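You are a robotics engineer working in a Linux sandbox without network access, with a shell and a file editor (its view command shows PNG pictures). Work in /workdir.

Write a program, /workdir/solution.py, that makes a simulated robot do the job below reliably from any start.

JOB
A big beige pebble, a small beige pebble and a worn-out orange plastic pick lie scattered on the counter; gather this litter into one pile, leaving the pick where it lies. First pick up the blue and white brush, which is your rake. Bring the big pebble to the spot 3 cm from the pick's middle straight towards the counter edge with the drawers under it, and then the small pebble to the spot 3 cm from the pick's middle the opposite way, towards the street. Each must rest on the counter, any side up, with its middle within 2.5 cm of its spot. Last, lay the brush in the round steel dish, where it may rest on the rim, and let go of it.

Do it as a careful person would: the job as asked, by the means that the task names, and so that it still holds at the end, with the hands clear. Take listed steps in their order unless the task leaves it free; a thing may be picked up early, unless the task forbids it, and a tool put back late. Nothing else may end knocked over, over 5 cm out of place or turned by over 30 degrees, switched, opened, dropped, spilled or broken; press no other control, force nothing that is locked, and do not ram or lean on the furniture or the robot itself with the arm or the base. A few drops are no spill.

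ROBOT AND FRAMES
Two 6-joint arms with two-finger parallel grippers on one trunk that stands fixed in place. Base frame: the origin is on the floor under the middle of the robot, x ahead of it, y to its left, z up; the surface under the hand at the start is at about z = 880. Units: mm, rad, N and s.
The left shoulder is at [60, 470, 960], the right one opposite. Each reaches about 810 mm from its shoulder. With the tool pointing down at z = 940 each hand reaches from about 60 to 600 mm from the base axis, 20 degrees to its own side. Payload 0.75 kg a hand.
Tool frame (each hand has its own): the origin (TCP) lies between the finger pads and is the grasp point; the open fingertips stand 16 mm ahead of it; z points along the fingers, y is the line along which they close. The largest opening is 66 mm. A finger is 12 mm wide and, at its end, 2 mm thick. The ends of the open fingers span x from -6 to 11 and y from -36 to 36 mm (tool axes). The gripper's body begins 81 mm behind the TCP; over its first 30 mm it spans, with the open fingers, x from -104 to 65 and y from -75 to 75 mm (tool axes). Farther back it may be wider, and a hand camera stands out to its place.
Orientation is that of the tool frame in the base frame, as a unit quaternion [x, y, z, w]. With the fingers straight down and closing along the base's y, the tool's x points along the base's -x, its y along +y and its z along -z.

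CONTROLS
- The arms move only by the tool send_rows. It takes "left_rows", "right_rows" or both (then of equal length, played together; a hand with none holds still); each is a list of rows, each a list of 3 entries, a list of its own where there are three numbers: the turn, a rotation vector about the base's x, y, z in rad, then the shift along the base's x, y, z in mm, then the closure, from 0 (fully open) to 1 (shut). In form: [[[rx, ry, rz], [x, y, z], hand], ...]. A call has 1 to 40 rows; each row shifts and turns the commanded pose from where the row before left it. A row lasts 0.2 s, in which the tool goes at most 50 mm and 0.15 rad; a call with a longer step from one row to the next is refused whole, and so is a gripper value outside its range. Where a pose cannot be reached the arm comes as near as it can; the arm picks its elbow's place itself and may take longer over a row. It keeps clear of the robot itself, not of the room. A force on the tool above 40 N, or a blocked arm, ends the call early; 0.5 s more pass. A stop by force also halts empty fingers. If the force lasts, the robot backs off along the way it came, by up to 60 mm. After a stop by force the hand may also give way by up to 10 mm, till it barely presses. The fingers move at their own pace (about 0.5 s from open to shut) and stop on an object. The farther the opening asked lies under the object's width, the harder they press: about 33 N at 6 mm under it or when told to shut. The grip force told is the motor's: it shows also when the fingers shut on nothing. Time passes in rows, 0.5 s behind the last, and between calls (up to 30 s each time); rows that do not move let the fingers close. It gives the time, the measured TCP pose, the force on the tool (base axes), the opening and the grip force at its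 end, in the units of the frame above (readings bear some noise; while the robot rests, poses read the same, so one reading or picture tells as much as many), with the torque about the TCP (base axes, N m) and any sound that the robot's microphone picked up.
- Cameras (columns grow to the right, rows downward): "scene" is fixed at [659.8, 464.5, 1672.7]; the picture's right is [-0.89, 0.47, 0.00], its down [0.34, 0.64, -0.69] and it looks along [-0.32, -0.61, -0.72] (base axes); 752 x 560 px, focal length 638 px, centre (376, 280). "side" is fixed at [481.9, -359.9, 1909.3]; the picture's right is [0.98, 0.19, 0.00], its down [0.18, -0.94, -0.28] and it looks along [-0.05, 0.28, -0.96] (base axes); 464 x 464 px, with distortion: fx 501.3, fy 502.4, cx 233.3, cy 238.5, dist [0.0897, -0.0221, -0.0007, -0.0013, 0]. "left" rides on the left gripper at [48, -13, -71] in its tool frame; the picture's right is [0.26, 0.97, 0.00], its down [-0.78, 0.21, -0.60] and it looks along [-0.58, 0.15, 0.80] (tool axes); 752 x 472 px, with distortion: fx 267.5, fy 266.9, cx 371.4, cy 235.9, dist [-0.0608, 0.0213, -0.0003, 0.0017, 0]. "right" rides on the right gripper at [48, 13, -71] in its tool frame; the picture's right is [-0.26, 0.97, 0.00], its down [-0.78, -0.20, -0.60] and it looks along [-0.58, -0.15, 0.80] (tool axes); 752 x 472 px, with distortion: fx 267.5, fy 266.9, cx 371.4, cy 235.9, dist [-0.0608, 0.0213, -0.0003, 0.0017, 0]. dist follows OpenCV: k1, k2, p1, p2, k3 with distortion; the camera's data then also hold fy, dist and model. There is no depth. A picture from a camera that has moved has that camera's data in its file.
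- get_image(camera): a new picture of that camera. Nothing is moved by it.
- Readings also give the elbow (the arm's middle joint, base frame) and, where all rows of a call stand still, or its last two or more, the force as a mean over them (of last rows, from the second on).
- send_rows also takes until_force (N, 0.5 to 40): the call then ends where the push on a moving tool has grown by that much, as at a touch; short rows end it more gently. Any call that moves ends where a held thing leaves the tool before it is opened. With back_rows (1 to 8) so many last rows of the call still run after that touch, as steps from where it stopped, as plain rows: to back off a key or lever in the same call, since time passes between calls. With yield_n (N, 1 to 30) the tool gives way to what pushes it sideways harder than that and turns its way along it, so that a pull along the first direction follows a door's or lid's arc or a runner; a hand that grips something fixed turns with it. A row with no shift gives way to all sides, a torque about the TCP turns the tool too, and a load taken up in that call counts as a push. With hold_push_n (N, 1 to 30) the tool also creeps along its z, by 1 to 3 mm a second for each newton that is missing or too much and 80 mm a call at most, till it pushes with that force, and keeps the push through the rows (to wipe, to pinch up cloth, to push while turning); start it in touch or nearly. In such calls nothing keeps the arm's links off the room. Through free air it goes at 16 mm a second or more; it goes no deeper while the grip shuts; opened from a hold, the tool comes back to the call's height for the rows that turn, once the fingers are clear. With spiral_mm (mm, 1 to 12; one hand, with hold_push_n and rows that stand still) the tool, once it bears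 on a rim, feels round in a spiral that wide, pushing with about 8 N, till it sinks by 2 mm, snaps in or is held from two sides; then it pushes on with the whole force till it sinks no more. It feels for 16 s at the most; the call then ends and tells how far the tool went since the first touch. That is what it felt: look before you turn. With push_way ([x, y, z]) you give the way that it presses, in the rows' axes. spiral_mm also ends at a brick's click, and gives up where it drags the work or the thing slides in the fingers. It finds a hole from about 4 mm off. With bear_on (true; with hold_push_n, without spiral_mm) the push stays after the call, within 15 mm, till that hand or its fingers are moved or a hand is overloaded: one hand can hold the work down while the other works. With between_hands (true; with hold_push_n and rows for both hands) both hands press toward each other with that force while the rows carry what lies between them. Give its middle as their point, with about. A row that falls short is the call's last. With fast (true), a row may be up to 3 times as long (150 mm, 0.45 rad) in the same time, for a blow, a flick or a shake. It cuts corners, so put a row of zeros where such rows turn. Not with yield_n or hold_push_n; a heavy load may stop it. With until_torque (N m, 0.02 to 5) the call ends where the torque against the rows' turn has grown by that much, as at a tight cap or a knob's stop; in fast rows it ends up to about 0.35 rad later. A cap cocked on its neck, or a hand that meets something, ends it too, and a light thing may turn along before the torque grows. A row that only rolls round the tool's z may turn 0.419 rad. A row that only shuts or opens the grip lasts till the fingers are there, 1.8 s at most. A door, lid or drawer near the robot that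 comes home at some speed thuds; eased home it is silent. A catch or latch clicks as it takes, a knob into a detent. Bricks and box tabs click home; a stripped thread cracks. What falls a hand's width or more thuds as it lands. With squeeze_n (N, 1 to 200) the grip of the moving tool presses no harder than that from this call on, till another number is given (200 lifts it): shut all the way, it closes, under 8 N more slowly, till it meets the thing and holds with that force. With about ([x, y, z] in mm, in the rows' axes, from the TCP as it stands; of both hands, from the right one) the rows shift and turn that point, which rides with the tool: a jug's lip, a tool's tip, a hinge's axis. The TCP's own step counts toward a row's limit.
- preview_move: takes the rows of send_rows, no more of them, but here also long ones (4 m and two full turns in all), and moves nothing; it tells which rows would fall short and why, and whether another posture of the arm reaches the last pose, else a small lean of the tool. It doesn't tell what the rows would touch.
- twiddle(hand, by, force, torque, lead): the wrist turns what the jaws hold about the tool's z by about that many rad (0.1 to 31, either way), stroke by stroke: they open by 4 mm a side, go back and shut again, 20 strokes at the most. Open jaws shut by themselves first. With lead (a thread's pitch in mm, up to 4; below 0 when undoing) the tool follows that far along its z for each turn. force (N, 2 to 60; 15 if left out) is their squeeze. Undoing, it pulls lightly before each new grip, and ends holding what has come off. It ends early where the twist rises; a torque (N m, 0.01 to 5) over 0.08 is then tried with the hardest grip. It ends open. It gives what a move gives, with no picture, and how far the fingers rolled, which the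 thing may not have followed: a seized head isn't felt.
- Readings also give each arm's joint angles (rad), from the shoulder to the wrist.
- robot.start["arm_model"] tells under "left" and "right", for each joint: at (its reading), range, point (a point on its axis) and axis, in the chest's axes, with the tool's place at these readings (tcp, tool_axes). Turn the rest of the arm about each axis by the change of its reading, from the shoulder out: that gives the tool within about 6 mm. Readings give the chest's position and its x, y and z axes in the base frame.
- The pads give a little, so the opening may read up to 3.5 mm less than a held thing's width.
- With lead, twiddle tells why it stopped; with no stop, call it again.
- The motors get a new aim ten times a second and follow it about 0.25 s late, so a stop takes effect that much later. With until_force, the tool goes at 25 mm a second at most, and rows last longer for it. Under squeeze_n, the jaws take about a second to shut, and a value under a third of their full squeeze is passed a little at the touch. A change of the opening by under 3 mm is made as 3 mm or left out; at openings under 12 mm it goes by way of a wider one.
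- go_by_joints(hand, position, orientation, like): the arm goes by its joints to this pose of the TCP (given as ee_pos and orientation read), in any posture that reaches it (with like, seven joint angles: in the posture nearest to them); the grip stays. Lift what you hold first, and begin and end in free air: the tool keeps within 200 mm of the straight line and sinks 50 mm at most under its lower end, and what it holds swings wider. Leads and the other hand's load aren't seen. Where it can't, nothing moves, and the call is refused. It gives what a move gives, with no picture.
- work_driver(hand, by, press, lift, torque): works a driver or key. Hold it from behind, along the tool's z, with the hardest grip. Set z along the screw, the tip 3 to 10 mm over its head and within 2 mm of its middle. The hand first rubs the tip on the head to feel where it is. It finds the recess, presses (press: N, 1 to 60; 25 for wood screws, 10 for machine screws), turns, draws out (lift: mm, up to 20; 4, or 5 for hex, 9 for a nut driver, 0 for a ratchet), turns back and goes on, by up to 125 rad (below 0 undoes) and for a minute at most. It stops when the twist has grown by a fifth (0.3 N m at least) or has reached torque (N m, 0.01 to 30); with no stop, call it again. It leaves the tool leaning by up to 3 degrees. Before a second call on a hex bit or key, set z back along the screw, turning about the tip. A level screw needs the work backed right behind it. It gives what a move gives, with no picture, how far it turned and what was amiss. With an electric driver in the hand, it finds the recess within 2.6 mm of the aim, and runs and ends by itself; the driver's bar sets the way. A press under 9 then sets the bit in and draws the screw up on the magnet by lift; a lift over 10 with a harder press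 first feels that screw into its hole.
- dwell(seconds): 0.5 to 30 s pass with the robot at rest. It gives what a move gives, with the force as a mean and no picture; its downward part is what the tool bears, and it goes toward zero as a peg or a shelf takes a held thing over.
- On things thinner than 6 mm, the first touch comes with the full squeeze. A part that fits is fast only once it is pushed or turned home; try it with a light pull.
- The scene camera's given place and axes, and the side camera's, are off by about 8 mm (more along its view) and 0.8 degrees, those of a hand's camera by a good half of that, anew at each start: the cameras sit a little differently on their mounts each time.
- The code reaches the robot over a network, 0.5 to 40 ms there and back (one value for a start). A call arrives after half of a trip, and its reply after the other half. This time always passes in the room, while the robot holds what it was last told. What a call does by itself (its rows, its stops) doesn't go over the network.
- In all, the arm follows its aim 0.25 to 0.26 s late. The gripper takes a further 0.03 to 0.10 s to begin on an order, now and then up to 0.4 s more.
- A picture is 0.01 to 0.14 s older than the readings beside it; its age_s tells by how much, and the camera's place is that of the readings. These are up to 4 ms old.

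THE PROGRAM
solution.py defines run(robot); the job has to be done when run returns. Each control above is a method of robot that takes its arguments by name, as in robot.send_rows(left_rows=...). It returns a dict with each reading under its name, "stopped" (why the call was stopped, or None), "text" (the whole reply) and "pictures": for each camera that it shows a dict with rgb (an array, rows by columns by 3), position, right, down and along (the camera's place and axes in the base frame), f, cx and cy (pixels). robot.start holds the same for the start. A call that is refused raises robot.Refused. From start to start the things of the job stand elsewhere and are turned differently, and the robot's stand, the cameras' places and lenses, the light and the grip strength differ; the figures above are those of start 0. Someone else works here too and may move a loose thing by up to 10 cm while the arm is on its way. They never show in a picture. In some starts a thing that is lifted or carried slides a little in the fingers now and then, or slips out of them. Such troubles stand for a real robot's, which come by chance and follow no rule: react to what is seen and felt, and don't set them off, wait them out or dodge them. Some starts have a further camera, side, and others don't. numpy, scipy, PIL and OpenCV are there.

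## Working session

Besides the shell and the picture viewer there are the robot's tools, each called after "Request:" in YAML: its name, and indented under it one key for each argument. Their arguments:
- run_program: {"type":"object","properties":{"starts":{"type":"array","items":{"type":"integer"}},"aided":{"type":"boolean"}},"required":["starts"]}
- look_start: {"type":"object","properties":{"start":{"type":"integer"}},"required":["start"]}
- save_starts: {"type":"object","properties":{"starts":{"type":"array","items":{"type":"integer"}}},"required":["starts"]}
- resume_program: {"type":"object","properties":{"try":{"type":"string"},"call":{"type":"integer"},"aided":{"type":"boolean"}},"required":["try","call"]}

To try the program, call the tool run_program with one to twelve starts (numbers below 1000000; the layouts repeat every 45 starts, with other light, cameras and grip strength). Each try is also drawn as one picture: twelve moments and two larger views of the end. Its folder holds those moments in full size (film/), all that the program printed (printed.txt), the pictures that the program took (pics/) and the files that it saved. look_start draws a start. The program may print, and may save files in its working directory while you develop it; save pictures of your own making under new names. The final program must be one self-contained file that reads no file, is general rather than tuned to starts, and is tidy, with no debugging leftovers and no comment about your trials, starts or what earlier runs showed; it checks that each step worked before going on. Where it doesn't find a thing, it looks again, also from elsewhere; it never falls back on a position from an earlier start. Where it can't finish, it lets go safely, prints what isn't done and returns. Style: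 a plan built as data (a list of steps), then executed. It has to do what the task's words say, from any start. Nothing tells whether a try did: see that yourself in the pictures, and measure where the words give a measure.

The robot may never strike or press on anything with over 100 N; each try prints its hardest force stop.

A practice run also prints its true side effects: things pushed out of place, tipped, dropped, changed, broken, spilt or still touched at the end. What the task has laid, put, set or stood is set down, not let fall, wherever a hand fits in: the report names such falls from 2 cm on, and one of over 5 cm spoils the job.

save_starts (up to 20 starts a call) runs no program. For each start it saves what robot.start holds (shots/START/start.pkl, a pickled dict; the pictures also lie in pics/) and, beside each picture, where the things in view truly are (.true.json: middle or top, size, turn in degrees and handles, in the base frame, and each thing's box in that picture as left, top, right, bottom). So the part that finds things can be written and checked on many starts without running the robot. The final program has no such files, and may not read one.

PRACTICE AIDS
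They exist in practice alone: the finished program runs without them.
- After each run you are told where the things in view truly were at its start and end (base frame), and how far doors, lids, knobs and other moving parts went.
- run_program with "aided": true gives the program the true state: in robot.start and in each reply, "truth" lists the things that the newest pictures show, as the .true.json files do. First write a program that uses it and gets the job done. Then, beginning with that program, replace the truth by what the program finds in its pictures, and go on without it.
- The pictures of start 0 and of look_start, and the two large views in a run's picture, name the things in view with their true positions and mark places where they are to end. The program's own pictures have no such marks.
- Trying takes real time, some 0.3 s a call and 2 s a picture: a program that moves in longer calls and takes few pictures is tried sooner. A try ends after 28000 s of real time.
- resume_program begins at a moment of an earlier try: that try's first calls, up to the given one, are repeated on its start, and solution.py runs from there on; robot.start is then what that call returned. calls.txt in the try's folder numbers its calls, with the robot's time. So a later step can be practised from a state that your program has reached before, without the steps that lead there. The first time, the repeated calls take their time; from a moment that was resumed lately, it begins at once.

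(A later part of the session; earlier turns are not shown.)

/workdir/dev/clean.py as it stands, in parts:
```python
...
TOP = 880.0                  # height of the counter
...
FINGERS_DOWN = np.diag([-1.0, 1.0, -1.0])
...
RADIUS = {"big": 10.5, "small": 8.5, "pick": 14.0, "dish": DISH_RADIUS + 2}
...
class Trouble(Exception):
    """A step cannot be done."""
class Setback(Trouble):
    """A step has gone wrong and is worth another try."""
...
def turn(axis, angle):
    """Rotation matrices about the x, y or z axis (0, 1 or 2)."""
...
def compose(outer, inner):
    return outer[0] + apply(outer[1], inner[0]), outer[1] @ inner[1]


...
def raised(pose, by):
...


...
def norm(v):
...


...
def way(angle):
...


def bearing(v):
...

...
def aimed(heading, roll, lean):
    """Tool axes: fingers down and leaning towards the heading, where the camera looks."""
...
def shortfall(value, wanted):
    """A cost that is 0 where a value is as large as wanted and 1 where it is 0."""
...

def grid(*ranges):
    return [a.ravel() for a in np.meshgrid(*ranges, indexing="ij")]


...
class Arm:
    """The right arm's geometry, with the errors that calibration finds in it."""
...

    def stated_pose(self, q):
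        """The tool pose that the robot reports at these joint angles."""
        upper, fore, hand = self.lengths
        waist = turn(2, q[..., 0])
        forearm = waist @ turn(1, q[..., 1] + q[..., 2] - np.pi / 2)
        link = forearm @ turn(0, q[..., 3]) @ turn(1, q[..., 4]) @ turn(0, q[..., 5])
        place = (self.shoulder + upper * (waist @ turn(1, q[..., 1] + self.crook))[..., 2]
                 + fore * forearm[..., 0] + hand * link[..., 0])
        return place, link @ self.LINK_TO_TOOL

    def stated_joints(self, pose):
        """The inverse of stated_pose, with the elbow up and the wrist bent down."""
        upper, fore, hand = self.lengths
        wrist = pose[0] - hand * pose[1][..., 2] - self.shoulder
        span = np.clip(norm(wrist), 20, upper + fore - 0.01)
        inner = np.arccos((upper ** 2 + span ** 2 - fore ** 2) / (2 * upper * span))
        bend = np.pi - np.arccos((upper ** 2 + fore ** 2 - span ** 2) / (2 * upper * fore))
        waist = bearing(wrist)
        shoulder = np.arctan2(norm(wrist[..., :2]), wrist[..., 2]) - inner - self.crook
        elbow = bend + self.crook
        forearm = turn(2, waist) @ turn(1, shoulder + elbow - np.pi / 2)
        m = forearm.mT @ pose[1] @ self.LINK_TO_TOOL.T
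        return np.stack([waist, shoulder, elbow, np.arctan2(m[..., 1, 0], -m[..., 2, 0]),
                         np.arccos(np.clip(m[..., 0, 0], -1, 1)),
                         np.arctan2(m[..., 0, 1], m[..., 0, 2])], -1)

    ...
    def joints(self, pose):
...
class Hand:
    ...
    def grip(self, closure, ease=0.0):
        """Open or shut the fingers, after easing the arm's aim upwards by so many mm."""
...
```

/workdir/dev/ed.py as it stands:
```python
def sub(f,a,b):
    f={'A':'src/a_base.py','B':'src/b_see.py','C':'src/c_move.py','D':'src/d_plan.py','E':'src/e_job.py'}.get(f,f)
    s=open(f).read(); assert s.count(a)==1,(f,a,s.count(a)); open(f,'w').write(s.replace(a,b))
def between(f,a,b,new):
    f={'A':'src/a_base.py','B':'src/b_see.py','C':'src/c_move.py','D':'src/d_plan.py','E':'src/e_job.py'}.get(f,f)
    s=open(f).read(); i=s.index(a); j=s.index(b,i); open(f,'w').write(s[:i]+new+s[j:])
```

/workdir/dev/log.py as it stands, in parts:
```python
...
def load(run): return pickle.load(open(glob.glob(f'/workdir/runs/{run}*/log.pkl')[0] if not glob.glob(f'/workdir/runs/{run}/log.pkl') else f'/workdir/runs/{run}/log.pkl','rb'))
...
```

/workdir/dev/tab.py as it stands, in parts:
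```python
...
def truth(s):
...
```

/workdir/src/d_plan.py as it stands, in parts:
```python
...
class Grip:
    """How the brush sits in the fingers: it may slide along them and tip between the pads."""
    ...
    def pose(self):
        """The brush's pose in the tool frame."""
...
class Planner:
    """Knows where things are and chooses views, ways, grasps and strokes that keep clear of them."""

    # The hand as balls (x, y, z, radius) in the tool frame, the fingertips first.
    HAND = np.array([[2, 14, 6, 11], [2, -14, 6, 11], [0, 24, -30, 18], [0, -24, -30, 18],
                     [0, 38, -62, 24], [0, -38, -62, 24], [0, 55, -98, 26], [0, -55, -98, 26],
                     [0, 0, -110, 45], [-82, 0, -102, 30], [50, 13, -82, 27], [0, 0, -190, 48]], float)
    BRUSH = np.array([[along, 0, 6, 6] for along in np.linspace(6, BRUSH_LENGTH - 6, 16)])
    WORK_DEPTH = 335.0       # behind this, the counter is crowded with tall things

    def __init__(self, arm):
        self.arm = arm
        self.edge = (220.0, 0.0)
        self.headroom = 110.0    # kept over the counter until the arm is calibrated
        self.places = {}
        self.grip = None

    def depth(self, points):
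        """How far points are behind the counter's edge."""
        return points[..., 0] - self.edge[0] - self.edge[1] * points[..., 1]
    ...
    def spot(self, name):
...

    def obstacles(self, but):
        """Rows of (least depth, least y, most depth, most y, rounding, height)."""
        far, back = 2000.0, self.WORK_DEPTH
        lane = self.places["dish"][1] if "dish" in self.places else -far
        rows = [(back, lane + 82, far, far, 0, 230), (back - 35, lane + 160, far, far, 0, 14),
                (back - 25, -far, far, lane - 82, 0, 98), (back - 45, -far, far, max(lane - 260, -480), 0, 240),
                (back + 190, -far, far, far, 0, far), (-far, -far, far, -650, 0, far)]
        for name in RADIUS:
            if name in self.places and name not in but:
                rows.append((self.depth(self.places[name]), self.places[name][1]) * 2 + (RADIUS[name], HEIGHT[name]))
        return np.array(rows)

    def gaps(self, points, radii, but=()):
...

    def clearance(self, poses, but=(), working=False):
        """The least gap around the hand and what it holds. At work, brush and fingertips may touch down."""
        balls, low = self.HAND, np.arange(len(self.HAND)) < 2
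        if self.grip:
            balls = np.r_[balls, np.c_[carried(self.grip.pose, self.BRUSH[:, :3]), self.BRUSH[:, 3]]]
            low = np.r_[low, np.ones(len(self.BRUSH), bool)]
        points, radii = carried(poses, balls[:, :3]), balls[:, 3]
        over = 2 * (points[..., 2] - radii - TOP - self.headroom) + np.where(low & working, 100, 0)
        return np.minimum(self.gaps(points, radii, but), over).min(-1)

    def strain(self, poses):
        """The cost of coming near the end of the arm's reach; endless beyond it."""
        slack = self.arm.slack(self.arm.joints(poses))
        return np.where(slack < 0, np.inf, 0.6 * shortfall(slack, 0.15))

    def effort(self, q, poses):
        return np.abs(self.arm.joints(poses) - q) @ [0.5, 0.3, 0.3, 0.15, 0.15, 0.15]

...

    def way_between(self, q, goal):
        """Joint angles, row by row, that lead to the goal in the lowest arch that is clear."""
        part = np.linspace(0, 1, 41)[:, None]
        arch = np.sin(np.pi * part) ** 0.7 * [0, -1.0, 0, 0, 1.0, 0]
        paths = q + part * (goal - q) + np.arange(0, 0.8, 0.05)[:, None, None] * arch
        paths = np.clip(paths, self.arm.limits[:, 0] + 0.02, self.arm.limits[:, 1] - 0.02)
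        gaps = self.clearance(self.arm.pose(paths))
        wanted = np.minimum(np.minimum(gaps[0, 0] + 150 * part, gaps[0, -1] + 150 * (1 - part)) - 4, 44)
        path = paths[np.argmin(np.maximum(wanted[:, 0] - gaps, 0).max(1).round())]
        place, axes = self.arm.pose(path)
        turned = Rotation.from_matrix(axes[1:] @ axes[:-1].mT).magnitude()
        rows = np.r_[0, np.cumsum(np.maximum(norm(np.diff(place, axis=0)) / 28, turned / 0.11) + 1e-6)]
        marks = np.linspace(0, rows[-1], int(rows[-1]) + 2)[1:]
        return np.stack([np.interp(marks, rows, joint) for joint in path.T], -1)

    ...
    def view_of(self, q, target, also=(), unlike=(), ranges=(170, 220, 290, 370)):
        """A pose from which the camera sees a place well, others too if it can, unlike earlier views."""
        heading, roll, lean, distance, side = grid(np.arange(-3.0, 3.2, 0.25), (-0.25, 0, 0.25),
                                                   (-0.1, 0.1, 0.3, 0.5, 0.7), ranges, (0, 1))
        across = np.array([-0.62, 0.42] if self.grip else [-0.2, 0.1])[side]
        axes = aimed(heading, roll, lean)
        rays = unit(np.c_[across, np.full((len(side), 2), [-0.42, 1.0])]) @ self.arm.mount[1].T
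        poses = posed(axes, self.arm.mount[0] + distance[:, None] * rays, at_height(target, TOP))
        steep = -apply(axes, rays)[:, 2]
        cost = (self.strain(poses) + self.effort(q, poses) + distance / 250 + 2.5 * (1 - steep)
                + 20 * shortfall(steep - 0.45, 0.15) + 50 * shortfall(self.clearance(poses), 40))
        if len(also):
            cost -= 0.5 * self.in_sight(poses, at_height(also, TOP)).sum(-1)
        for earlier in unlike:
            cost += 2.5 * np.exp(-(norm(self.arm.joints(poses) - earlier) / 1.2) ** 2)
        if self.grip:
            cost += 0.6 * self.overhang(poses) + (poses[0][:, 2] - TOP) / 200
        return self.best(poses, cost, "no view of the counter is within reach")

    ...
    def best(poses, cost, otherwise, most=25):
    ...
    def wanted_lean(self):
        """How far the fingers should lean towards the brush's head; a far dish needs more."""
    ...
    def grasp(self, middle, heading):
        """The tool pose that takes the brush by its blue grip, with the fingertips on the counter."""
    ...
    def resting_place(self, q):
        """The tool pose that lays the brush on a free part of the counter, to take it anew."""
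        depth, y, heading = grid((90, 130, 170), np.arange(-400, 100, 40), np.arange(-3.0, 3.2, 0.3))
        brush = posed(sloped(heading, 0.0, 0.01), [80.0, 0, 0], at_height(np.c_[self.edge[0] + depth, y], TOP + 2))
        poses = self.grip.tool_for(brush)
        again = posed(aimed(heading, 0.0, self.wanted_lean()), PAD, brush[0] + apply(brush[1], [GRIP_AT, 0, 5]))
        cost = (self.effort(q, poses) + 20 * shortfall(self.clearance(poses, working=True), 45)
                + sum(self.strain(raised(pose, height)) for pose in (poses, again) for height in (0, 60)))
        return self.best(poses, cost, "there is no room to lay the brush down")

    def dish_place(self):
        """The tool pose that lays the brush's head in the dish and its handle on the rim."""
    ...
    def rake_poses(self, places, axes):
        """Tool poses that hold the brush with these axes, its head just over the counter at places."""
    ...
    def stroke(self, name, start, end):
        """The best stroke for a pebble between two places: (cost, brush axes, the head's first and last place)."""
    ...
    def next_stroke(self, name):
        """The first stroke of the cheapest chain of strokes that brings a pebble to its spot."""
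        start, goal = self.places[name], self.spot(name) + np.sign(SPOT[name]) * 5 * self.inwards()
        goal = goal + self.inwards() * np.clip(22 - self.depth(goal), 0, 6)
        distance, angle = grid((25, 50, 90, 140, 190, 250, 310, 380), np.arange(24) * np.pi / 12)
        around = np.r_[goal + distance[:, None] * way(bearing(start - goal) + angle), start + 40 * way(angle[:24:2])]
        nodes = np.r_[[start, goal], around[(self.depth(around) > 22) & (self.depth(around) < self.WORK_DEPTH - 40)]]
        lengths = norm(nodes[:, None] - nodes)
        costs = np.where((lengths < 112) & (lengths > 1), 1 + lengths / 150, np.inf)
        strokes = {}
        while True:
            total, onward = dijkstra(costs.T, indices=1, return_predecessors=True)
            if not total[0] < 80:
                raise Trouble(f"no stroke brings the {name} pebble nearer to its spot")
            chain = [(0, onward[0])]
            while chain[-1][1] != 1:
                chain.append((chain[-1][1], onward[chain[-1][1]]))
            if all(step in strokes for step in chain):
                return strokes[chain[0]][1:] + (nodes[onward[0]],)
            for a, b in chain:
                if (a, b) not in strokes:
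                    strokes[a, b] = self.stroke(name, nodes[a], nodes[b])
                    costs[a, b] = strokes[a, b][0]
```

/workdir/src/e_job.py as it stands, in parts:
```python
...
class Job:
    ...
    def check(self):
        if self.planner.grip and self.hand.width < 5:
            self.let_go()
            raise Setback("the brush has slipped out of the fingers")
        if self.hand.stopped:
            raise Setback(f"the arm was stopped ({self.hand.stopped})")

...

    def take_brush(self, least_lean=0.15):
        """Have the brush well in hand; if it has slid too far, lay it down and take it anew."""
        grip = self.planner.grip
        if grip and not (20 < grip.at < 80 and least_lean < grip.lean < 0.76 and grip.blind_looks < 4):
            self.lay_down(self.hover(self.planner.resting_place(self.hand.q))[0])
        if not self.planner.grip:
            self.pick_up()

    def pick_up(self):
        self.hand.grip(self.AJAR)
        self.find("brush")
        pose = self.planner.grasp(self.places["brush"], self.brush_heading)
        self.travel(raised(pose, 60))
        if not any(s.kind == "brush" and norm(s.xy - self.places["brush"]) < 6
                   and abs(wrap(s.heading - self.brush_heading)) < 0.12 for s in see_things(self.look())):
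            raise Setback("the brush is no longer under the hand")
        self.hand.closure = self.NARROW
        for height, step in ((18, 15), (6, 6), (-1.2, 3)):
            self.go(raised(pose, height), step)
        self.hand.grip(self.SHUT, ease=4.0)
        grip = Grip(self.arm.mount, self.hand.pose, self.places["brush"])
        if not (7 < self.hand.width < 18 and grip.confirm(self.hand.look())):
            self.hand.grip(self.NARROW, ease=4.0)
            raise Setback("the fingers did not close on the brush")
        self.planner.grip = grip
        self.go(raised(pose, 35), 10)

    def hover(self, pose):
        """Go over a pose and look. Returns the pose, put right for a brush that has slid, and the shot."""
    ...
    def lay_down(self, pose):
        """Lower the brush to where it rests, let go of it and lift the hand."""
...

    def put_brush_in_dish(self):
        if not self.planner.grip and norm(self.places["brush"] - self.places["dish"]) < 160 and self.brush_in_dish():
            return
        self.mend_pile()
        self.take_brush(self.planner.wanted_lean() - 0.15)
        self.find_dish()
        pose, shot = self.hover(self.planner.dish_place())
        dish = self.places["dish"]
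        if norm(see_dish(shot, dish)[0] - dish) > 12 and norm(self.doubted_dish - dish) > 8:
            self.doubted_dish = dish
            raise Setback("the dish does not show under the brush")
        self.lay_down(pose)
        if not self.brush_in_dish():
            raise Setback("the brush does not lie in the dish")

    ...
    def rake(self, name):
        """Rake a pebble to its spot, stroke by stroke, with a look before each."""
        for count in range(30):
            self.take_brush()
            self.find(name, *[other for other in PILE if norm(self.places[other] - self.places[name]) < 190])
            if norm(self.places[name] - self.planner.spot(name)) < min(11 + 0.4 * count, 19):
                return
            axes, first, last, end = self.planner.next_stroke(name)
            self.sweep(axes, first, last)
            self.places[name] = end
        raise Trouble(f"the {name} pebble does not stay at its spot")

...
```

```bash
cd /workdir && python3 - <<'E'
exec(open('dev/ed.py').read())
between('A','    def stated_pose(self, q):','    def stated_joints','''    def elbow(self, q):
        upper_arm = turn(2, q[..., 0]) @ turn(1, q[..., 1] + self.crook)
        return self.shoulder + self.lengths[0] * upper_arm[..., 2]

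    def stated_pose(self, q):
        """The tool pose that the robot reports at these joint angles."""
        forearm = turn(2, q[..., 0]) @ turn(1, q[..., 1] + q[..., 2] - np.pi / 2)
        link = forearm @ turn(0, q[..., 3]) @ turn(1, q[..., 4]) @ turn(0, q[..., 5])
        place = self.elbow(q) + self.lengths[1] * forearm[..., 0] + self.lengths[2] * link[..., 0]
        return place, link @ self.LINK_TO_TOOL

''')
sub('D','''    WORK_DEPTH = 335.0       # behind this, the counter is crowded with tall things
''','''    WORK_DEPTH = 335.0       # behind this, the counter is crowded with tall things
    WALL = -650.0            # a wall may stand this near on the right
''')
sub('D','''        self.grip = None

    def depth''','''        self.grip = None
        self.stops = []          # joint angles at which the arm has met resistance

    def depth''')
sub('D','(-far, -far, far, -650, 0, far)]','(-far, -far, far, self.WALL, 0, far)]')
between('D','    def strain(self, poses):','    def effort','''    def elbow_room(self, q):
        return self.arm.elbow(q)[..., 1] - self.WALL - 95

    def near_stops(self, q):
        return sum(likeness(q, stop, 0.5) for stop in self.stops) + np.zeros(q.shape[:-1])

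    def strain(self, poses):
        """The cost of a stretched or cramped arm; endless beyond its reach."""
        q = self.arm.joints(poses)
        slack = np.minimum(self.arm.slack(q), self.elbow_room(q) / 200)
        cost = 0.6 * shortfall(slack, 0.15) + shortfall(q[..., 2] - 0.5, 0.5) + 2 * self.near_stops(q)
        return np.where(slack < 0, np.inf, cost)

''')
between('D','    def way_between(self, q, goal):','        place, axes = self.arm.pose(path)','''    def way_between(self, q, goal):
        """Joint angles, row by row, that lead to the goal in the lowest arch that is clear."""
        part = np.linspace(0, 1, 41)
        size, shoulder_share = grid(np.arange(0, 0.8, 0.05), (1.0, 0.4, -0.2))
        arches = size[:, None] * ([0, 0, -1.0, 0, 1.0, 0] + np.outer(shoulder_share, [0, -1.0, 1.0, 0, 0, 0]))
        paths = q + np.outer(part, goal - q) + np.sin(np.pi * part[:, None]) ** 0.7 * arches[:, None]
        paths = np.clip(paths, self.arm.limits[:, 0] + 0.02, self.arm.limits[:, 1] - 0.02)
        gaps = self.clearance(self.arm.pose(paths))
        wanted = np.minimum(np.minimum(gaps[0, 0] + 150 * part, gaps[0, -1] + 150 * (1 - part)) - 4, 44)
        faults = (wanted - gaps, -3 * self.elbow_room(paths), 100 * (0.5 - paths[..., 2]))
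        path = paths[sum(np.maximum(fault, 0).max(1) for fault in faults).round().argmin()]
''')
sub('D','cost += 2.5 * np.exp(-(norm(self.arm.joints(poses) - earlier) / 1.2) ** 2)','cost += 2.5 * likeness(self.arm.joints(poses), earlier, 1.2)')
sub('A','''def grid(*ranges):''','''def likeness(a, b, scale):
    return np.exp(-(norm(a - b) / scale) ** 2)


def grid(*ranges):''')
E
cat > dev/t22.py <<'E'
import sys,pickle,time; sys.path.insert(0,'dev')
exec(''.join(open('src/%s.py'%n).read() for n in('a_base','b_see','c_move','d_plan')))
from tab import truth
np.set_printoptions(suppress=True,precision=0,linewidth=200)
def fake_grip(arm,lean,at=42,h=6):
    g=Grip(arm.mount,(np.array([0,0,TOP]),aimed(0.,0.,lean)),np.zeros(2)); g.at=at; g.height=h; return g
def setup(s):
    T=truth(s); arm=Arm(pickle.load(open(f'shots/{s}/start.pkl','rb'))); P=Planner(arm); P.headroom=0
    P.edge=(T['repair counter']['centre'][0]-403,0.)
    for k,n in dict(big='big',small='small',pick='orange opening pick',dish='steel parts dish').items(): P.places[k]=np.array(T[n]['centre'][:2],float)
    P.places['pick']+=[2.3,0]
    b=T['board brush']; h=np.radians(b['yaw']); mid=np.array(b['centre'][:2])-35.5*way(h)
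    return arm,P,mid,h
def one(s):
    arm,P,mid,h=setup(s)
    t=time.time(); o='%2d '%s
    st=dict(q=arm.joints((np.array([350.,-228,1049]),FINGERS_DOWN)),ey=0,q2=9,viol=0)
    def travel(pose):
        path=P.way_between(st['q'],arm.joints(pose)); st['q']=path[-1]
        st['ey']=min(st['ey'],arm.elbow(path)[:,1].min()); st['q2']=min(st['q2'],path[:,2].min())
        c=P.clearance(arm.pose(path)); st['viol']=max(st['viol'],min(c[0],c[-1],40)-c.min())
    try:
        travel(P.view_of(st['q'],mid))
        g=P.grasp(mid,h); lean=np.arcsin(g[1][:2,2]@way(h)); o+='lean %.2f clr %.0f '%(lean,P.clearance(g,working=True))
        travel(raised(g,60))
        P.grip=fake_grip(arm,lean); st['q']=arm.joints(raised(g,35))
        for name in('big','small'):
            C=0
            for k in range(12):
                travel(P.view_of(st['q'],P.places[name],also=[P.places['pick']]))
                if norm(P.places[name]-P.spot(name))<10: break
                axes,first,last,end=P.next_stroke(name); C+=P.stroke(name,P.places[name],end)[0]
                travel(raised(P.rake_poses(first,axes),24)); st['q']=arm.joints(raised(P.rake_poses(last,axes),26))
                P.places[name]=end
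            o+='| %d:%.0f '%(k,C)
        if lean<P.wanted_lean()-0.15:
            r=P.resting_place(st['q']); travel(raised(r,55)); P.grip=fake_grip(arm,P.wanted_lean()); o+='regrasp '
        o+='| q2 %.2f '%st['q2']
        travel(P.view_of(st['q'],P.places['dish'],ranges=(290,350,420)))
        d=P.dish_place(); travel(raised(d,55)); B=compose(d,P.grip.pose); o+='| dish h%.0f s%.0f tip %.0f clr %.0f'%(np.degrees(bearing(B[1][:,0])),np.degrees(-np.arcsin(B[1][2,0])),norm((B[0]+190*B[1][:,0])[:2]-P.places['dish']),P.clearance(d,['dish'],True))
    except Trouble as e: o+=' TROUBLE '+str(e)
    return o+' | elbow %.0f q2 %.2f viol %.0f t%.1f'%(st['ey'],st['q2'],st['viol'],time.time()-t)
if __name__=='__main__':
    from multiprocessing import Pool
    with Pool() as p:
        for o in p.imap(one,list(map(int,sys.argv[1:])) or range(45)): print(o,flush=True)
E
nproc; OMP_NUM_THREADS=1 python3 dev/t22.py
```

```text
2
 0 lean 0.45 clr 2 | 3:7 | 3:7 regrasp | q2 0.57 | dish h0 s8 tip 56 clr 21 | elbow -463 q2 0.57 viol 0 t5.1
 1 lean 0.48 clr 55 | 3:6 | 2:4 | q2 0.64 | dish h-28 s17 tip 56 clr 30 | elbow -419 q2 0.64 viol 0 t3.1
 2 lean 0.53 clr 53 | 2:3 | 2:5 | q2 0.94 | dish h-5 s8 tip 50 clr 28 | elbow -531 q2 0.94 viol 0 t4.6
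 3 lean 0.60 clr 49 | 2:3 | 3:6 | q2 1.05 | dish h0 s8 tip 44 clr 20 | elbow -490 q2 0.73 viol 0 t4.9
 4 lean 0.56 clr 52 | 6:15 | 4:7 | q2 0.62 | dish h0 s8 tip 50 clr 20 | elbow -447 q2 0.62 viol 0 t12.3
 5 lean 0.58 clr 52 | 3:5 | 3:5 | q2 0.76 | dish h0 s8 tip 44 clr 20 | elbow -511 q2 0.76 viol 0 t4.1
 6 lean 0.48 clr 55 | 5:13 | 2:4 | q2 0.75 | dish h5 s17 tip 56 clr 40 | elbow -478 q2 0.75 viol 0 t4.5
 7 lean 0.15 clr 19 | 7:13  TROUBLE no stroke brings the small pebble nearer to its spot | elbow -438 q2 0.88 viol 0 t7.9
 8 lean 0.48 clr 55 | 2:3 | 5:43 | q2 0.65 | dish h-18 s17 tip 56 clr 32 | elbow -468 q2 0.65 viol 0 t19.3
 9 lean 0.53 clr 41 | 2:4 | 2:3 | q2 0.94 | dish h-5 s8 tip 50 clr 27 | elbow -440 q2 0.94 viol 0 t2.5
10 lean 0.48 clr 55 | 4:6 | 3:4 | q2 0.81 | dish h-23 s17 tip 56 clr 46 | elbow -462 q2 0.81 viol 4 t3.1
11 lean 0.52 clr 54 | 3:6 | 2:5 | q2 0.67 | dish h-5 s8 tip 56 clr 27 | elbow -441 q2 0.67 viol 0 t5.2
12 lean 0.18 clr 43 | 2:3  TROUBLE no stroke brings the small pebble nearer to its spot | elbow -410 q2 0.65 viol 0 t1.8
13 lean 0.52 clr 54 | 3:4 | 6:11 | q2 0.97 | dish h0 s17 tip 56 clr 43 | elbow -452 q2 0.97 viol 0 t11.0
14 lean 0.48 clr 55 | 2:3 | 3:8 | q2 0.81 | dish h-18 s17 tip 56 clr 60 | elbow -520 q2 0.81 viol 0 t6.0
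15 lean 0.52 clr 54 | 3:6 | 3:5 | q2 0.88 | dish h9 s14 tip 56 clr 32 | elbow -460 q2 0.75 viol 0 t5.6
16 lean 0.60 clr 51 | 3:5 | 3:6 | q2 0.94 | dish h0 s8 tip 56 clr 26 | elbow -411 q2 0.78 viol 0 t5.1
17 lean 0.03 clr 18 | 2:5 | 2:4 regrasp | q2 0.72 | dish h-32 s17 tip 56 clr 32 | elbow -415 q2 0.72 viol 0 t2.9
18 lean 0.54 clr 52 | 4:6 | 3:7 | q2 0.94 | dish h0 s8 tip 56 clr 21 | elbow -489 q2 0.94 viol 0 t10.6
19 lean 0.56 clr 53 | 2:3 | 3:7 | q2 0.97 | dish h0 s8 tip 50 clr 20 | elbow -422 q2 0.94 viol 0 t2.7
20 lean 0.38 clr 19 | 4:11 | 1:2 | q2 0.97 | dish h-14 s17 tip 56 clr 34 | elbow -471 q2 0.97 viol 0 t5.2
21 lean 0.09 clr 57 | 4:7 | 3:5 regrasp | q2 0.71 | dish h0 s8 tip 56 clr 21 | elbow -434 q2 0.71 viol 0 t5.5
22 lean 0.10 clr 58 | 3:6 | 3:6 regrasp | q2 0.75 | dish h-5 s11 tip 56 clr 27 | elbow -430 q2 0.75 viol 0 t5.1
23 lean -0.01 clr 56 | 4:6 | 4:47 regrasp | q2 0.58 | dish h0 s14 tip 56 clr 23 | elbow -435 q2 0.58 viol 5 t5.2
24 lean 0.38 clr 20 | 2:3 | 3:5 | q2 0.72 | dish h0 s14 tip 56 clr 24 | elbow -495 q2 0.72 viol 0 t2.4
25 lean 0.48 clr 25 | 4:9 | 3:6 | q2 0.62 | dish h0 s17 tip 56 clr 32 | elbow -421 q2 0.62 viol 0 t13.2
26 lean 0.48 clr 33 | 4:9 | 3:6 | q2 0.88 | dish h-23 s17 tip 56 clr 39 | elbow -460 q2 0.88 viol 0 t14.7
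27 lean 0.57 clr 52 | 3:5 | 3:5 | q2 1.12 | dish h0 s17 tip 56 clr 28 | elbow -471 q2 0.75 viol 0 t2.9
28 lean 0.48 clr 55 | 2:4 | 3:5 | q2 0.76 | dish h5 s17 tip 56 clr 33 | elbow -467 q2 0.76 viol 0 t5.1
29 lean 0.43 clr 18 | 2:3 | 3:12 | q2 0.85 | dish h-18 s17 tip 56 clr 51 | elbow -431 q2 0.83 viol 0 t5.2
30 lean 0.57 clr 52 | 3:6 | 2:3 | q2 0.95 | dish h0 s8 tip 44 clr 20 | elbow -445 q2 0.95 viol 0 t2.5
31 lean 0.48 clr 45 | 2:5 | 4:7 | q2 0.69 | dish h-14 s17 tip 56 clr 30 | elbow -510 q2 0.69 viol 0 t9.5
32 lean 0.60 clr 51 | 3:6 | 2:3 | q2 0.83 | dish h0 s11 tip 56 clr 20 | elbow -445 q2 0.83 viol 0 t2.6
33 lean 0.45 clr 56 | 2:2 | 4:8 | q2 0.81 | dish h14 s8 tip 44 clr 6 | elbow -415 q2 0.60 viol 0 t6.2
34 lean 0.56 clr 53 | 3:8 | 2:3 | q2 0.77 | dish h5 s11 tip 56 clr 29 | elbow -421 q2 0.77 viol 0 t7.0
35 lean -0.07 clr 20 | 3:4  TROUBLE no stroke brings the small pebble nearer to its spot | elbow -471 q2 0.95 viol 0 t2.6
36 lean 0.48 clr 55 | 3:7 | 3:6 | q2 0.85 | dish h-9 s17 tip 56 clr 39 | elbow -419 q2 0.85 viol 0 t6.5
37 lean 0.48 clr 42 | 4:7 | 3:8 | q2 0.66 | dish h-9 s17 tip 56 clr 55 | elbow -450 q2 0.66 viol 0 t11.2
38 lean 0.48 clr 55 | 3:6 | 2:3 | q2 0.82 | dish h-5 s17 tip 56 clr 32 | elbow -431 q2 0.82 viol 0 t3.4
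39 lean 0.60 clr 51 | 4:8 | 3:4 | q2 0.86 | dish h0 s11 tip 56 clr 28 | elbow -516 q2 0.76 viol 0 t5.9
40 lean 0.48 clr 55 | 2:3 | 3:8 | q2 0.96 | dish h-23 s17 tip 56 clr 35 | elbow -411 q2 0.96 viol 0 t9.3
41 lean 0.50 clr 52 | 3:6 | 3:4 | q2 0.84 | dish h-5 s11 tip 56 clr 28 | elbow -478 q2 0.84 viol 0 t4.2
42 lean 0.28 clr 21 | 4:8 | 5:8 regrasp | q2 0.78 | dish h-23 s17 tip 56 clr 32 | elbow -501 q2 0.78 viol 4 t4.7
43 lean 0.51 clr 54 | 3:6 | 3:5 | q2 0.83 | dish h0 s14 tip 56 clr 22 | elbow -459 q2 0.83 viol 0 t4.9
44 lean 0.03 clr 19 | 6:10 | 3:6 regrasp | q2 0.89 | dish h-5 s17 tip 56 clr 30 | elbow -444 q2 0.89 viol 0 t9.3
```

```bash
cd /workdir && python3 - <<'E'
exec(open('dev/ed.py').read())
sub('dev/t22.py','''        for name in('big','small'):
            C=0''','''        if lean<P.wanted_lean()-0.13:
            r=P.resting_place(st['q']); travel(raised(r,55)); B=compose(r,P.grip.pose); P.grip=None; st['q']=arm.joints(raised(r,55))
            h=bearing(B[1][:,0]); mid=(B[0]+60.5*B[1][:,0])[:2]; g=P.grasp(mid,h); lean=np.arcsin(g[1][:2,2]@way(h))
            P.grip=fake_grip(arm,lean); o+='regrasp %.2f '%lean
        for name in('big','small'):
            C=0''')
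sub('dev/t22.py','''        if lean<P.wanted_lean()-0.15:
            r=P.resting_place(st['q']); travel(raised(r,55)); P.grip=fake_grip(arm,P.wanted_lean()); o+='regrasp '
''','')
sub('dev/t22.py','''axes,first,last,end=P.next_stroke(name); C+=P.stroke(name,P.places[name],end)[0]
''','''axes,first,last,end=P.next_stroke(name); c=P.stroke(name,P.places[name],end)[0]; C+=c
                if c>4:
                    ps=P.rake_poses(first+np.linspace(0,1,8)[:,None]*(last-first),axes)
                    o+='[%s->%s c%.1f clr %.0f strain %.1f h%.0f r%.0f s%.0f]'%(P.places[name],end,c,P.clearance(ps,[name],True).min(),P.strain(ps).max(),np.degrees(bearing(axes[:,0])),np.degrees(np.arcsin(axes[2,1])),np.degrees(-np.arcsin(axes[2,0])))
''')
E
OMP_NUM_THREADS=1 python3 dev/t22.py 0 4 6 7 8 12 13 17 20 21 22 23 29 33 35 42 44
```

```text
 0 lean 0.45 clr 2 regrasp 0.60 | 3:7 | 4:7 | q2 0.57 | dish h0 s8 tip 56 clr 21 | elbow -480 q2 0.57 viol 0 t6.0
 4 lean 0.56 clr 52 [[425. 137.]->[445. 102.] c6.5 clr 6 strain 0.3 h18 r11 s12]| 6:15 | 4:7 | q2 0.62 | dish h0 s8 tip 50 clr 20 | elbow -447 q2 0.62 viol 0 t12.1
 6 lean 0.48 clr 55 | 5:13 | 2:4 | q2 0.75 | dish h5 s17 tip 56 clr 40 | elbow -478 q2 0.75 viol 0 t4.4
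 7 lean 0.15 clr 19 regrasp 0.55 | 7:12 | 5:10 | q2 0.69 | dish h0 s17 tip 56 clr 34 | elbow -451 q2 0.69 viol 0 t9.4
 8 lean 0.48 clr 55 | 2:3 [[499. -72.]->[513. -51.] c6.8 clr 7 strain 0.0 h-17 r11 s12][[513. -51.]->[526. -30.] c31.6 clr 3 strain 0.3 h-43 r23 s11]| 5:43 | q2 0.65 | dish h-18 s17 tip 56 clr 32 | elbow -468 q2 0.65 viol 0 t18.7
12 lean 0.18 clr 43 regrasp 0.48 | 2:3 | 2:7 | q2 0.73 | dish h-9 s17 tip 56 clr 49 | elbow -410 q2 0.73 viol 0 t5.2
13 lean 0.52 clr 54 | 3:4 | 6:11 | q2 0.97 | dish h0 s17 tip 56 clr 43 | elbow -452 q2 0.97 viol 0 t10.5
17 lean 0.03 clr 18 regrasp 0.48 | 2:4 | 2:4 | q2 0.81 | dish h-32 s17 tip 56 clr 32 | elbow -415 q2 0.81 viol 0 t3.3
20 lean 0.38 clr 19 [[ 257. -110.]->[254. -85.] c6.8 clr 10 strain 0.0 h-173 r0 s12]| 4:11 | 1:2 | q2 0.97 | dish h-14 s17 tip 56 clr 34 | elbow -471 q2 0.97 viol 0 t5.2
21 lean 0.09 clr 57 regrasp 0.54 | 4:7 | 3:5 | q2 0.81 | dish h0 s8 tip 56 clr 21 | elbow -492 q2 0.81 viol 0 t5.3
22 lean 0.10 clr 58 regrasp 0.50 | 3:5 | 3:6 | q2 0.72 | dish h-5 s11 tip 56 clr 27 | elbow -488 q2 0.72 viol 0 t4.5
23 lean -0.01 clr 56 regrasp 0.49 | 4:5 [[531.  43.]->[469.  65.] c39.1 clr -6 strain 0.0 h70 r-11 s4]| 4:45 | q2 0.93 | dish h0 s14 tip 56 clr 23 | elbow -457 q2 0.93 viol 0 t3.6
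29 lean 0.43 clr 18 | 2:3 [[547.   0.]->[563. -47.] c8.0 clr 5 strain 0.0 h19 r0 s12]| 3:12 | q2 0.85 | dish h-18 s17 tip 56 clr 51 | elbow -431 q2 0.83 viol 0 t5.1
33 lean 0.45 clr 56 regrasp 0.60 | 2:2 | 4:8 | q2 0.81 | dish h0 s8 tip 44 clr 20 | elbow -415 q2 0.81 viol 0 t5.6
35 lean -0.07 clr 20 regrasp 0.23 | 3:4 | 5:10 | q2 0.86 | dish h0 s14 tip 56 clr 24 | elbow -466 q2 0.86 viol 0 t3.9
42 lean 0.28 clr 21 regrasp 0.48 | 4:8 | 5:8 | q2 0.82 | dish h-23 s17 tip 56 clr 32 | elbow -514 q2 0.82 viol 5 t4.4
44 lean 0.03 clr 19 regrasp 0.33 | 6:10 | 3:6 | q2 0.78 | dish h0 s14 tip 56 clr 24 | elbow -456 q2 0.78 viol 0 t6.9
```

```bash
cd /workdir && ls shots/23/pics; python3 - <<'E'
import sys; sys.path.insert(0,'dev')
from tab import truth
import numpy as np,collections
D=collections.defaultdict(list)
for s in range(60):
    T=truth(s); e=T['repair counter']['centre'][0]-403; cy=T['repair counter']['centre'][1]
    for n,t in T.items():
        if n in('repair counter',): continue
        D[n].append((t['centre'][0]-e,t['centre'][1]-cy,t['centre'][2],*t['size'],t.get('yaw',0)))
for n,v in D.items():
    v=np.array(v); print('%-32s n%2d depth %4.0f..%4.0f  y-cy %5.0f..%5.0f z %4.0f size %s yaw %d..%d'%(n,len(v),v[:,0].min(),v[:,0].max(),v[:,1].min(),v[:,1].max(),np.median(v[:,2]),np.median(v[:,3:6],0),v[:,6].min(),v[:,6].max()))
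E
```

```text
000_left.json
000_left.png
000_left.true.json
000_right.json
000_right.png
000_right.true.json
000_scene.json
000_scene.png
000_scene.true.json
000_side.json
000_side.png
000_side.true.jsonTraceback (most recent call last):
  File "<stdin>", line 9, in <module>
KeyError: 'size'
```

View /workdir/start0/pics/000_side.png

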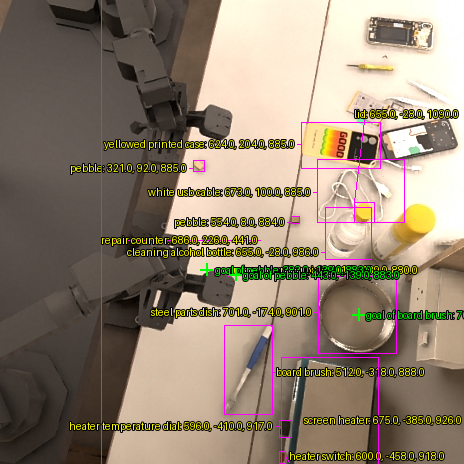

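```bash
cd /workdir && python3 - <<'E'
import sys; sys.path.insert(0,'dev')
from tab import truth
import numpy as np,collections
D=collections.defaultdict(list)
for s in range(60):
    T=truth(s); e=T['repair counter']['centre'][0]-403; cy=T['repair counter']['centre'][1]
    for n,t in T.items():
        if n in('repair counter',) or 'size' not in t: continue
        a=np.radians(t.get('yaw',0)); ex=abs(np.cos(a))*t['size'][0]/2+abs(np.sin(a))*t['size'][1]/2
        D[n].append((t['centre'][0]-e,t['centre'][1]-cy,t['centre'][2],*t['size'],t.get('yaw',0),t['centre'][0]-e-ex,t['centre'][1]-T['steel parts dish']['centre'][1]))
for n,v in D.items():
    v=np.array(v); print('%-28s n%2d depth %4.0f..%4.0f front %4.0f y-cy %5.0f..%5.0f y-dish %4.0f..%4.0f z %4.0f size %s yaw %d..%d'%(n,len(v),v[:,0].min(),v[:,0].max(),v[:,7].min(),v[:,1].min(),v[:,1].max(),v[:,8].min(),v[:,8].max(),np.median(v[:,2]),np.median(v[:,3:6],0),v[:,6].min(),v[:,6].max()))
E
```

```text
board brush                  n60 depth   27.. 229 front  -25 y-cy  -595.. -331 y-dish -206..  72 z  888 size [190.  15.  17.] yaw -177..180
big                          n60 depth   10.. 212 front   -3 y-cy  -263..   19 y-dish  130.. 407 z  885 size [21. 16. 11.] yaw -155..179
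small                        n60 depth   45.. 298 front   37 y-cy  -238..    7 y-dish  144.. 401 z  884 size [17. 13.  9.] yaw -178..176
steel parts dish             n60 depth  290.. 441 front  212 y-cy  -415.. -371 y-dish    0..   0 z  901 size [150. 146.  42.] yaw -180..178
orange opening pick          n60 depth   48.. 256 front   36 y-cy  -407.. -130 y-dish  -19.. 253 z  880 size [23. 24.  1.] yaw -90..-90
lid                          n59 depth  372.. 467 front  356 y-cy  -254.. -248 y-dish  117.. 167 z 1070 size [57. 57. 52.] yaw 180..180
cleaning alcohol bottle      n58 depth  372.. 372 front  340 y-cy  -254.. -254 y-dish  117.. 161 z  986 size [ 64.  64. 213.] yaw -180..180
screen heater                n37 depth  392.. 392 front  322 y-cy  -611.. -611 y-dish -240..-196 z  926 size [210. 140.  92.] yaw -90..-90
yellowed printed case        n57 depth  341.. 341 front  256 y-cy   -22..  -22 y-dish  349.. 393 z  885 size [ 80. 168.  11.] yaw -91..-91
contact cleaner can          n25 depth  467.. 467 front  438 y-cy  -248.. -248 y-dish  128.. 167 z  977 size [ 57.  57. 195.] yaw 180..180
usb cable plug               n20 depth  448.. 448 front  440 y-cy  -112.. -112 y-dish  264.. 303 z  884 size [17.  8. 41.] yaw -128..-128
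silver foil battery          n26 depth  392.. 392 front  337 y-cy    73..   73 y-dish  444.. 488 z  885 size [79. 90. 10.] yaw -109..-109
screen cleaner               n 6 depth  322.. 322 front  296 y-cy  -796.. -796 y-dish -425..-396 z  992 size [ 99.  52. 225.] yaw -90..-90
gold precision screwdriver   n 6 depth  377.. 377 front  323 y-cy   190..  190 y-dish  573.. 605 z  885 size [ 10. 107.  10.] yaw 96..96
lower board                  n 2 depth  374.. 374 front  364 y-cy   292..  292 y-dish  680.. 684 z  885 size [69. 17.  2.] yaw -87..-87
small black bracket          n 1 depth  413.. 413 front  407 y-cy   225..  225 y-dish  613.. 613 z  880 size [10.  8.  1.] yaw -140..-140
sim eject pin                n 2 depth  397.. 397 front  381 y-cy    82..   82 y-dish  472.. 474 z  884 size [10. 31.  1.] yaw 121..121
black back cover             n 1 depth  400.. 400 front  318 y-cy   499..  499 y-dish  891.. 891 z  882 size [ 75. 155.   4.] yaw -98..-98
opened silver phone          n 1 depth  439.. 439 front  361 y-cy   295..  295 y-dish  687.. 687 z  884 size [ 75. 153.   7.] yaw -87..-87
scrap of old gasket          n 1 depth  499.. 499 front  488 y-cy   255..  255 y-dish  647.. 647 z  880 size [ 7. 22.  1.] yaw -82..-82
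gold phone                   n 1 depth  381.. 381 front  291 y-cy   630..  630 y-dish 1022..1022 z  885 size [ 76. 164.   8.] yaw -71..-71
sim tray                     n 1 depth  457.. 457 front  441 y-cy    99..   99 y-dish  487.. 487 z  881 size [16. 28.  2.] yaw -105..-105
```

```bash
cd /workdir && python3 - <<'E'
exec(open('dev/ed.py').read())
between('D','    def obstacles(self, but):','        for name in RADIUS:','''    def obstacles(self, but):
        """Rows of (least depth, least y, most depth, most y, rounding, height)."""
        far, back = 2000.0, self.WORK_DEPTH
        lane = self.places["dish"][1] if "dish" in self.places else -far
        rows = [(back, lane + 82, far, far, 0, 230),                            # bottles
                (back - 35, lane + 160, far, far, 0, 14),                       # cable
                (back - 75, lane + 310, far, far, 0, 14),                       # phone parts
                (back - 25, -far, far, lane - 82, 0, 98),                       # heater
                (back - 45, -far, far, max(lane - 260, -480), 0, 240),          # spray bottle
                (back + 190, -far, far, far, 0, far),                           # shelves
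                (-far, -far, far, self.WALL, 0, far)]
''')
between('D','    def clearance(self, poses, but=(), working=False):','            balls = np.r_[balls, np.c_','''    def clearance(self, poses, but=(), working=False):
        """The least gap around the hand and what it holds. At work, brush and fingertips may touch down."""
        balls, low = self.HAND, np.arange(len(self.HAND)) < 2
        if self.grip and "brush" not in but:
''')
between('D','''        cost = (self.effort(q, poses) + 20 * shortfall(self.clearance(poses, working=True), 45)''','''        return self.best(poses, cost, "there is no room''','''        cost = self.effort(q, poses) + 20 * shortfall(self.clearance(poses, working=True), 45)
        for height in (0, 60):
            cost += self.strain(raised(poses, height)) + self.strain(raised(again, height))
            cost += 20 * shortfall(self.clearance(raised(again, height), ["brush"], working=True), 45)
''')
sub('D','if not total[0] < 80:','if not total[0] < 120:')
between('E','    def take_brush(self, least_lean=0.15):','    def pick_up','''    def holds_well(self):
        grip = self.planner.grip
        return 20 < grip.at < 80 and self.planner.wanted_lean() - 0.13 < grip.lean < 0.76 and grip.blind_looks < 4

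    def take_brush(self):
        """Have the brush well in hand; if it sits badly or has slid, lay it down and take it anew."""
        for _ in range(4):
            if not self.planner.grip:
                self.pick_up()
            if self.holds_well():
                return
            self.lay_aside()
        raise Trouble("the brush cannot be taken so that it serves as a rake")

''')
sub('E','''    def put_brush_in_dish(self):''','''    def lay_aside(self):
        self.lay_down(self.hover(self.planner.resting_place(self.hand.q))[0])

    def put_brush_in_dish(self):''')
sub('E','self.take_brush(self.planner.wanted_lean() - 0.15)','self.take_brush()')
sub('E','''                self.lay_down(self.hover(self.planner.resting_place(self.hand.q))[0])
        except''','''                self.lay_aside()
        except''')
sub('E','''            raise Setback(f"the arm was stopped ({self.hand.stopped})")''','''            self.planner.stops.append(self.hand.q)
            self.hand.retrace()
            raise Setback("the arm has met resistance")''')
E
OMP_NUM_THREADS=1 python3 dev/t22.py; cat dev/t14.py
```

```text
 0 lean 0.45 clr 2 regrasp 0.60 | 3:7 | 4:7 | q2 0.57 | dish h0 s8 tip 56 clr 21 | elbow -480 q2 0.57 viol 0 t6.5
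 1 lean 0.48 clr 55 | 3:6 | 2:4 | q2 0.64 | dish h-28 s17 tip 56 clr 30 | elbow -419 q2 0.64 viol 0 t3.5
 2 lean 0.53 clr 53 | 2:3 | 2:5 | q2 1.05 | dish h-5 s8 tip 50 clr 28 | elbow -531 q2 1.05 viol 0 t4.7
 3 lean 0.60 clr 49 | 2:3 | 3:6 | q2 1.05 | dish h0 s8 tip 44 clr 20 | elbow -490 q2 0.73 viol 0 t4.8
 4 lean 0.56 clr 52 [[425. 137.]->[445. 102.] c6.5 clr 6 strain 0.3 h18 r11 s12]| 6:15 | 4:7 | q2 0.62 | dish h0 s8 tip 50 clr 20 | elbow -447 q2 0.62 viol 0 t12.0
 5 lean 0.58 clr 52 | 3:5 | 3:5 | q2 0.76 | dish h0 s8 tip 44 clr 20 | elbow -511 q2 0.76 viol 0 t4.3
 6 lean 0.48 clr 55 | 5:13 | 2:4 | q2 0.75 | dish h5 s17 tip 56 clr 40 | elbow -478 q2 0.75 viol 0 t4.6
 7 lean 0.15 clr 19 regrasp 0.55 | 7:12 | 5:10 | q2 0.69 | dish h0 s17 tip 56 clr 34 | elbow -451 q2 0.69 viol 0 t10.2
 8 lean 0.48 clr 55 | 2:3 [[499. -72.]->[513. -51.] c6.8 clr 7 strain 0.0 h-17 r11 s12][[513. -51.]->[526. -30.] c31.6 clr 3 strain 0.3 h-43 r23 s11]| 5:43 | q2 0.65 | dish h-18 s17 tip 56 clr 32 | elbow -468 q2 0.65 viol 0 t20.2
 9 lean 0.53 clr 41 | 2:4 | 2:3 | q2 0.94 | dish h-5 s8 tip 50 clr 27 | elbow -440 q2 0.94 viol 0 t2.5
10 lean 0.48 clr 55 | 4:6 | 3:4 | q2 0.81 | dish h-23 s17 tip 56 clr 46 | elbow -462 q2 0.81 viol 4 t3.3
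11 lean 0.52 clr 54 | 3:6 | 2:5 | q2 0.70 | dish h-5 s8 tip 56 clr 27 | elbow -441 q2 0.70 viol 0 t5.5
12 lean 0.18 clr 43 regrasp 0.48 | 2:3 | 2:7 | q2 0.73 | dish h-9 s17 tip 56 clr 49 | elbow -410 q2 0.73 viol 0 t4.6
13 lean 0.52 clr 54 | 3:4 | 6:11 | q2 0.97 | dish h0 s17 tip 56 clr 43 | elbow -452 q2 0.97 viol 0 t11.7
14 lean 0.48 clr 55 | 2:3 | 3:8 | q2 0.81 | dish h-18 s17 tip 56 clr 60 | elbow -520 q2 0.81 viol 0 t6.4
15 lean 0.52 clr 54 | 3:6 | 3:5 | q2 0.88 | dish h9 s14 tip 56 clr 32 | elbow -460 q2 0.75 viol 0 t5.9
16 lean 0.60 clr 51 | 3:5 | 3:6 | q2 0.94 | dish h0 s8 tip 56 clr 26 | elbow -411 q2 0.78 viol 0 t5.2
17 lean 0.03 clr 18 regrasp 0.48 | 2:4 | 2:5 | q2 0.81 | dish h-32 s17 tip 56 clr 32 | elbow -415 q2 0.81 viol 0 t4.6
18 lean 0.54 clr 52 | 4:6 | 3:7 | q2 0.94 | dish h0 s8 tip 56 clr 21 | elbow -489 q2 0.94 viol 0 t11.4
19 lean 0.56 clr 53 | 2:3 [[511.  13.]->[503. -65.] c4.3 clr 7 strain 0.0 h9 r0 s5]| 3:7 | q2 0.97 | dish h0 s8 tip 50 clr 20 | elbow -422 q2 0.94 viol 0 t2.9
20 lean 0.38 clr 19 [[ 257. -110.]->[254. -85.] c6.8 clr 10 strain 0.0 h-173 r0 s12]| 4:11 | 1:2 | q2 0.97 | dish h-14 s17 tip 56 clr 34 | elbow -471 q2 0.97 viol 0 t5.4
21 lean 0.09 clr 57 regrasp 0.54 | 4:7 | 3:5 | q2 0.81 | dish h0 s8 tip 56 clr 21 | elbow -492 q2 0.81 viol 0 t5.6
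22 lean 0.10 clr 58 regrasp 0.50 | 3:5 | 3:6 | q2 0.72 | dish h-5 s11 tip 56 clr 27 | elbow -488 q2 0.72 viol 0 t4.7
23 lean -0.01 clr 56 regrasp 0.49 | 4:5 [[531.  43.]->[469.  65.] c39.1 clr -6 strain 0.0 h70 r-11 s4]| 4:45 | q2 0.93 | dish h0 s14 tip 56 clr 23 | elbow -457 q2 0.93 viol 0 t3.8
24 lean 0.38 clr 20 | 2:3 | 3:5 | q2 0.72 | dish h0 s14 tip 56 clr 24 | elbow -495 q2 0.72 viol 0 t2.6
25 lean 0.48 clr 25 [[412. 176.]->[443.  72.] c4.4 clr 10 strain 0.3 h22 r23 s11]| 4:9 | 3:6 | q2 0.62 | dish h0 s17 tip 56 clr 32 | elbow -421 q2 0.62 viol 0 t13.6
26 lean 0.48 clr 33 | 4:9 | 3:6 | q2 0.88 | dish h-23 s17 tip 56 clr 39 | elbow -460 q2 0.88 viol 0 t15.5
27 lean 0.57 clr 52 | 3:5 | 3:5 | q2 1.12 | dish h0 s17 tip 56 clr 28 | elbow -471 q2 0.75 viol 0 t3.0
28 lean 0.48 clr 55 | 2:4 | 3:5 | q2 0.76 | dish h5 s17 tip 56 clr 33 | elbow -467 q2 0.76 viol 0 t5.4
29 lean 0.43 clr 18 | 2:3 [[472.  60.]->[542.  -2.] c4.3 clr 8 strain 0.0 h34 r0 s5][[542.  -2.]->[563. -47.] c9.1 clr 5 strain 0.0 h28 r11 s12]| 3:15 | q2 0.97 | dish h-18 s17 tip 56 clr 51 | elbow -431 q2 0.97 viol 0 t9.6
30 lean 0.57 clr 52 | 3:6 | 2:3 | q2 0.95 | dish h0 s8 tip 44 clr 20 | elbow -445 q2 0.95 viol 0 t2.5
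31 lean 0.48 clr 45 | 2:5 | 4:7 | q2 0.69 | dish h-14 s17 tip 56 clr 30 | elbow -510 q2 0.69 viol 0 t10.0
32 lean 0.60 clr 51 | 3:6 | 2:3 | q2 0.83 | dish h0 s11 tip 56 clr 20 | elbow -445 q2 0.83 viol 0 t2.7
33 lean 0.45 clr 56 regrasp 0.60 | 2:2 | 4:8 | q2 0.81 | dish h0 s8 tip 44 clr 20 | elbow -415 q2 0.81 viol 0 t6.1
34 lean 0.56 clr 53 | 3:8 | 2:3 | q2 0.77 | dish h5 s11 tip 56 clr 29 | elbow -421 q2 0.77 viol 0 t7.6
35 lean -0.07 clr 20 regrasp 0.48 | 3:4 | 5:9 | q2 0.69 | dish h-5 s17 tip 56 clr 36 | elbow -469 q2 0.69 viol 0 t4.3
36 lean 0.48 clr 55 [[403. 114.]->[399.   7.] c4.6 clr 9 strain 0.0 h3 r23 s11]| 3:7 | 3:6 | q2 0.85 | dish h-9 s17 tip 56 clr 39 | elbow -419 q2 0.85 viol 0 t7.2
37 lean 0.48 clr 42 | 4:7 | 3:8 | q2 0.66 | dish h-9 s17 tip 56 clr 55 | elbow -450 q2 0.66 viol 0 t11.8
38 lean 0.48 clr 55 | 3:6 | 2:3 | q2 0.82 | dish h-5 s17 tip 56 clr 32 | elbow -431 q2 0.82 viol 0 t3.7
39 lean 0.60 clr 51 | 4:8 | 3:4 | q2 0.86 | dish h0 s11 tip 56 clr 28 | elbow -516 q2 0.76 viol 0 t6.4
40 lean 0.48 clr 55 | 2:3 | 3:8 | q2 0.96 | dish h-23 s17 tip 56 clr 35 | elbow -411 q2 0.96 viol 0 t10.5
41 lean 0.50 clr 52 | 3:6 | 3:4 | q2 0.84 | dish h-5 s11 tip 56 clr 28 | elbow -478 q2 0.84 viol 0 t4.7
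42 lean 0.28 clr 21 regrasp 0.48 | 4:8 | 5:8 | q2 0.97 | dish h-23 s17 tip 56 clr 32 | elbow -514 q2 0.95 viol 5 t5.3
43 lean 0.51 clr 54 | 3:6 | 3:5 | q2 0.83 | dish h0 s14 tip 56 clr 22 | elbow -459 q2 0.83 viol 0 t5.5
44 lean 0.03 clr 19 regrasp 0.48 | 6:11 | 3:6 | q2 0.68 | dish h-5 s17 tip 56 clr 30 | elbow -528 q2 0.68 viol 0 t8.7
exec(open('dev/log.py').read().split("if __name__")[0])
L=load(sys.argv[1]); a,b=int(sys.argv[2]),int(sys.argv[3])
ims=[];labs=[]
for i,s,st in shots(L):
    if not a<=i<=b: continue
    S=see_things(s)
    print(i,' '.join('%s%s %d,%d'%(x.kind,'' if x.whole else '?',*x.xy)+(' h%.0f'%np.degrees(x.heading) if x.kind=='brush' else '') for x in S))
    ims.append(s.rgb[...,::-1]); labs.append(i)
mont(ims[:16],'view/a.png',4,0.5,labs)
```

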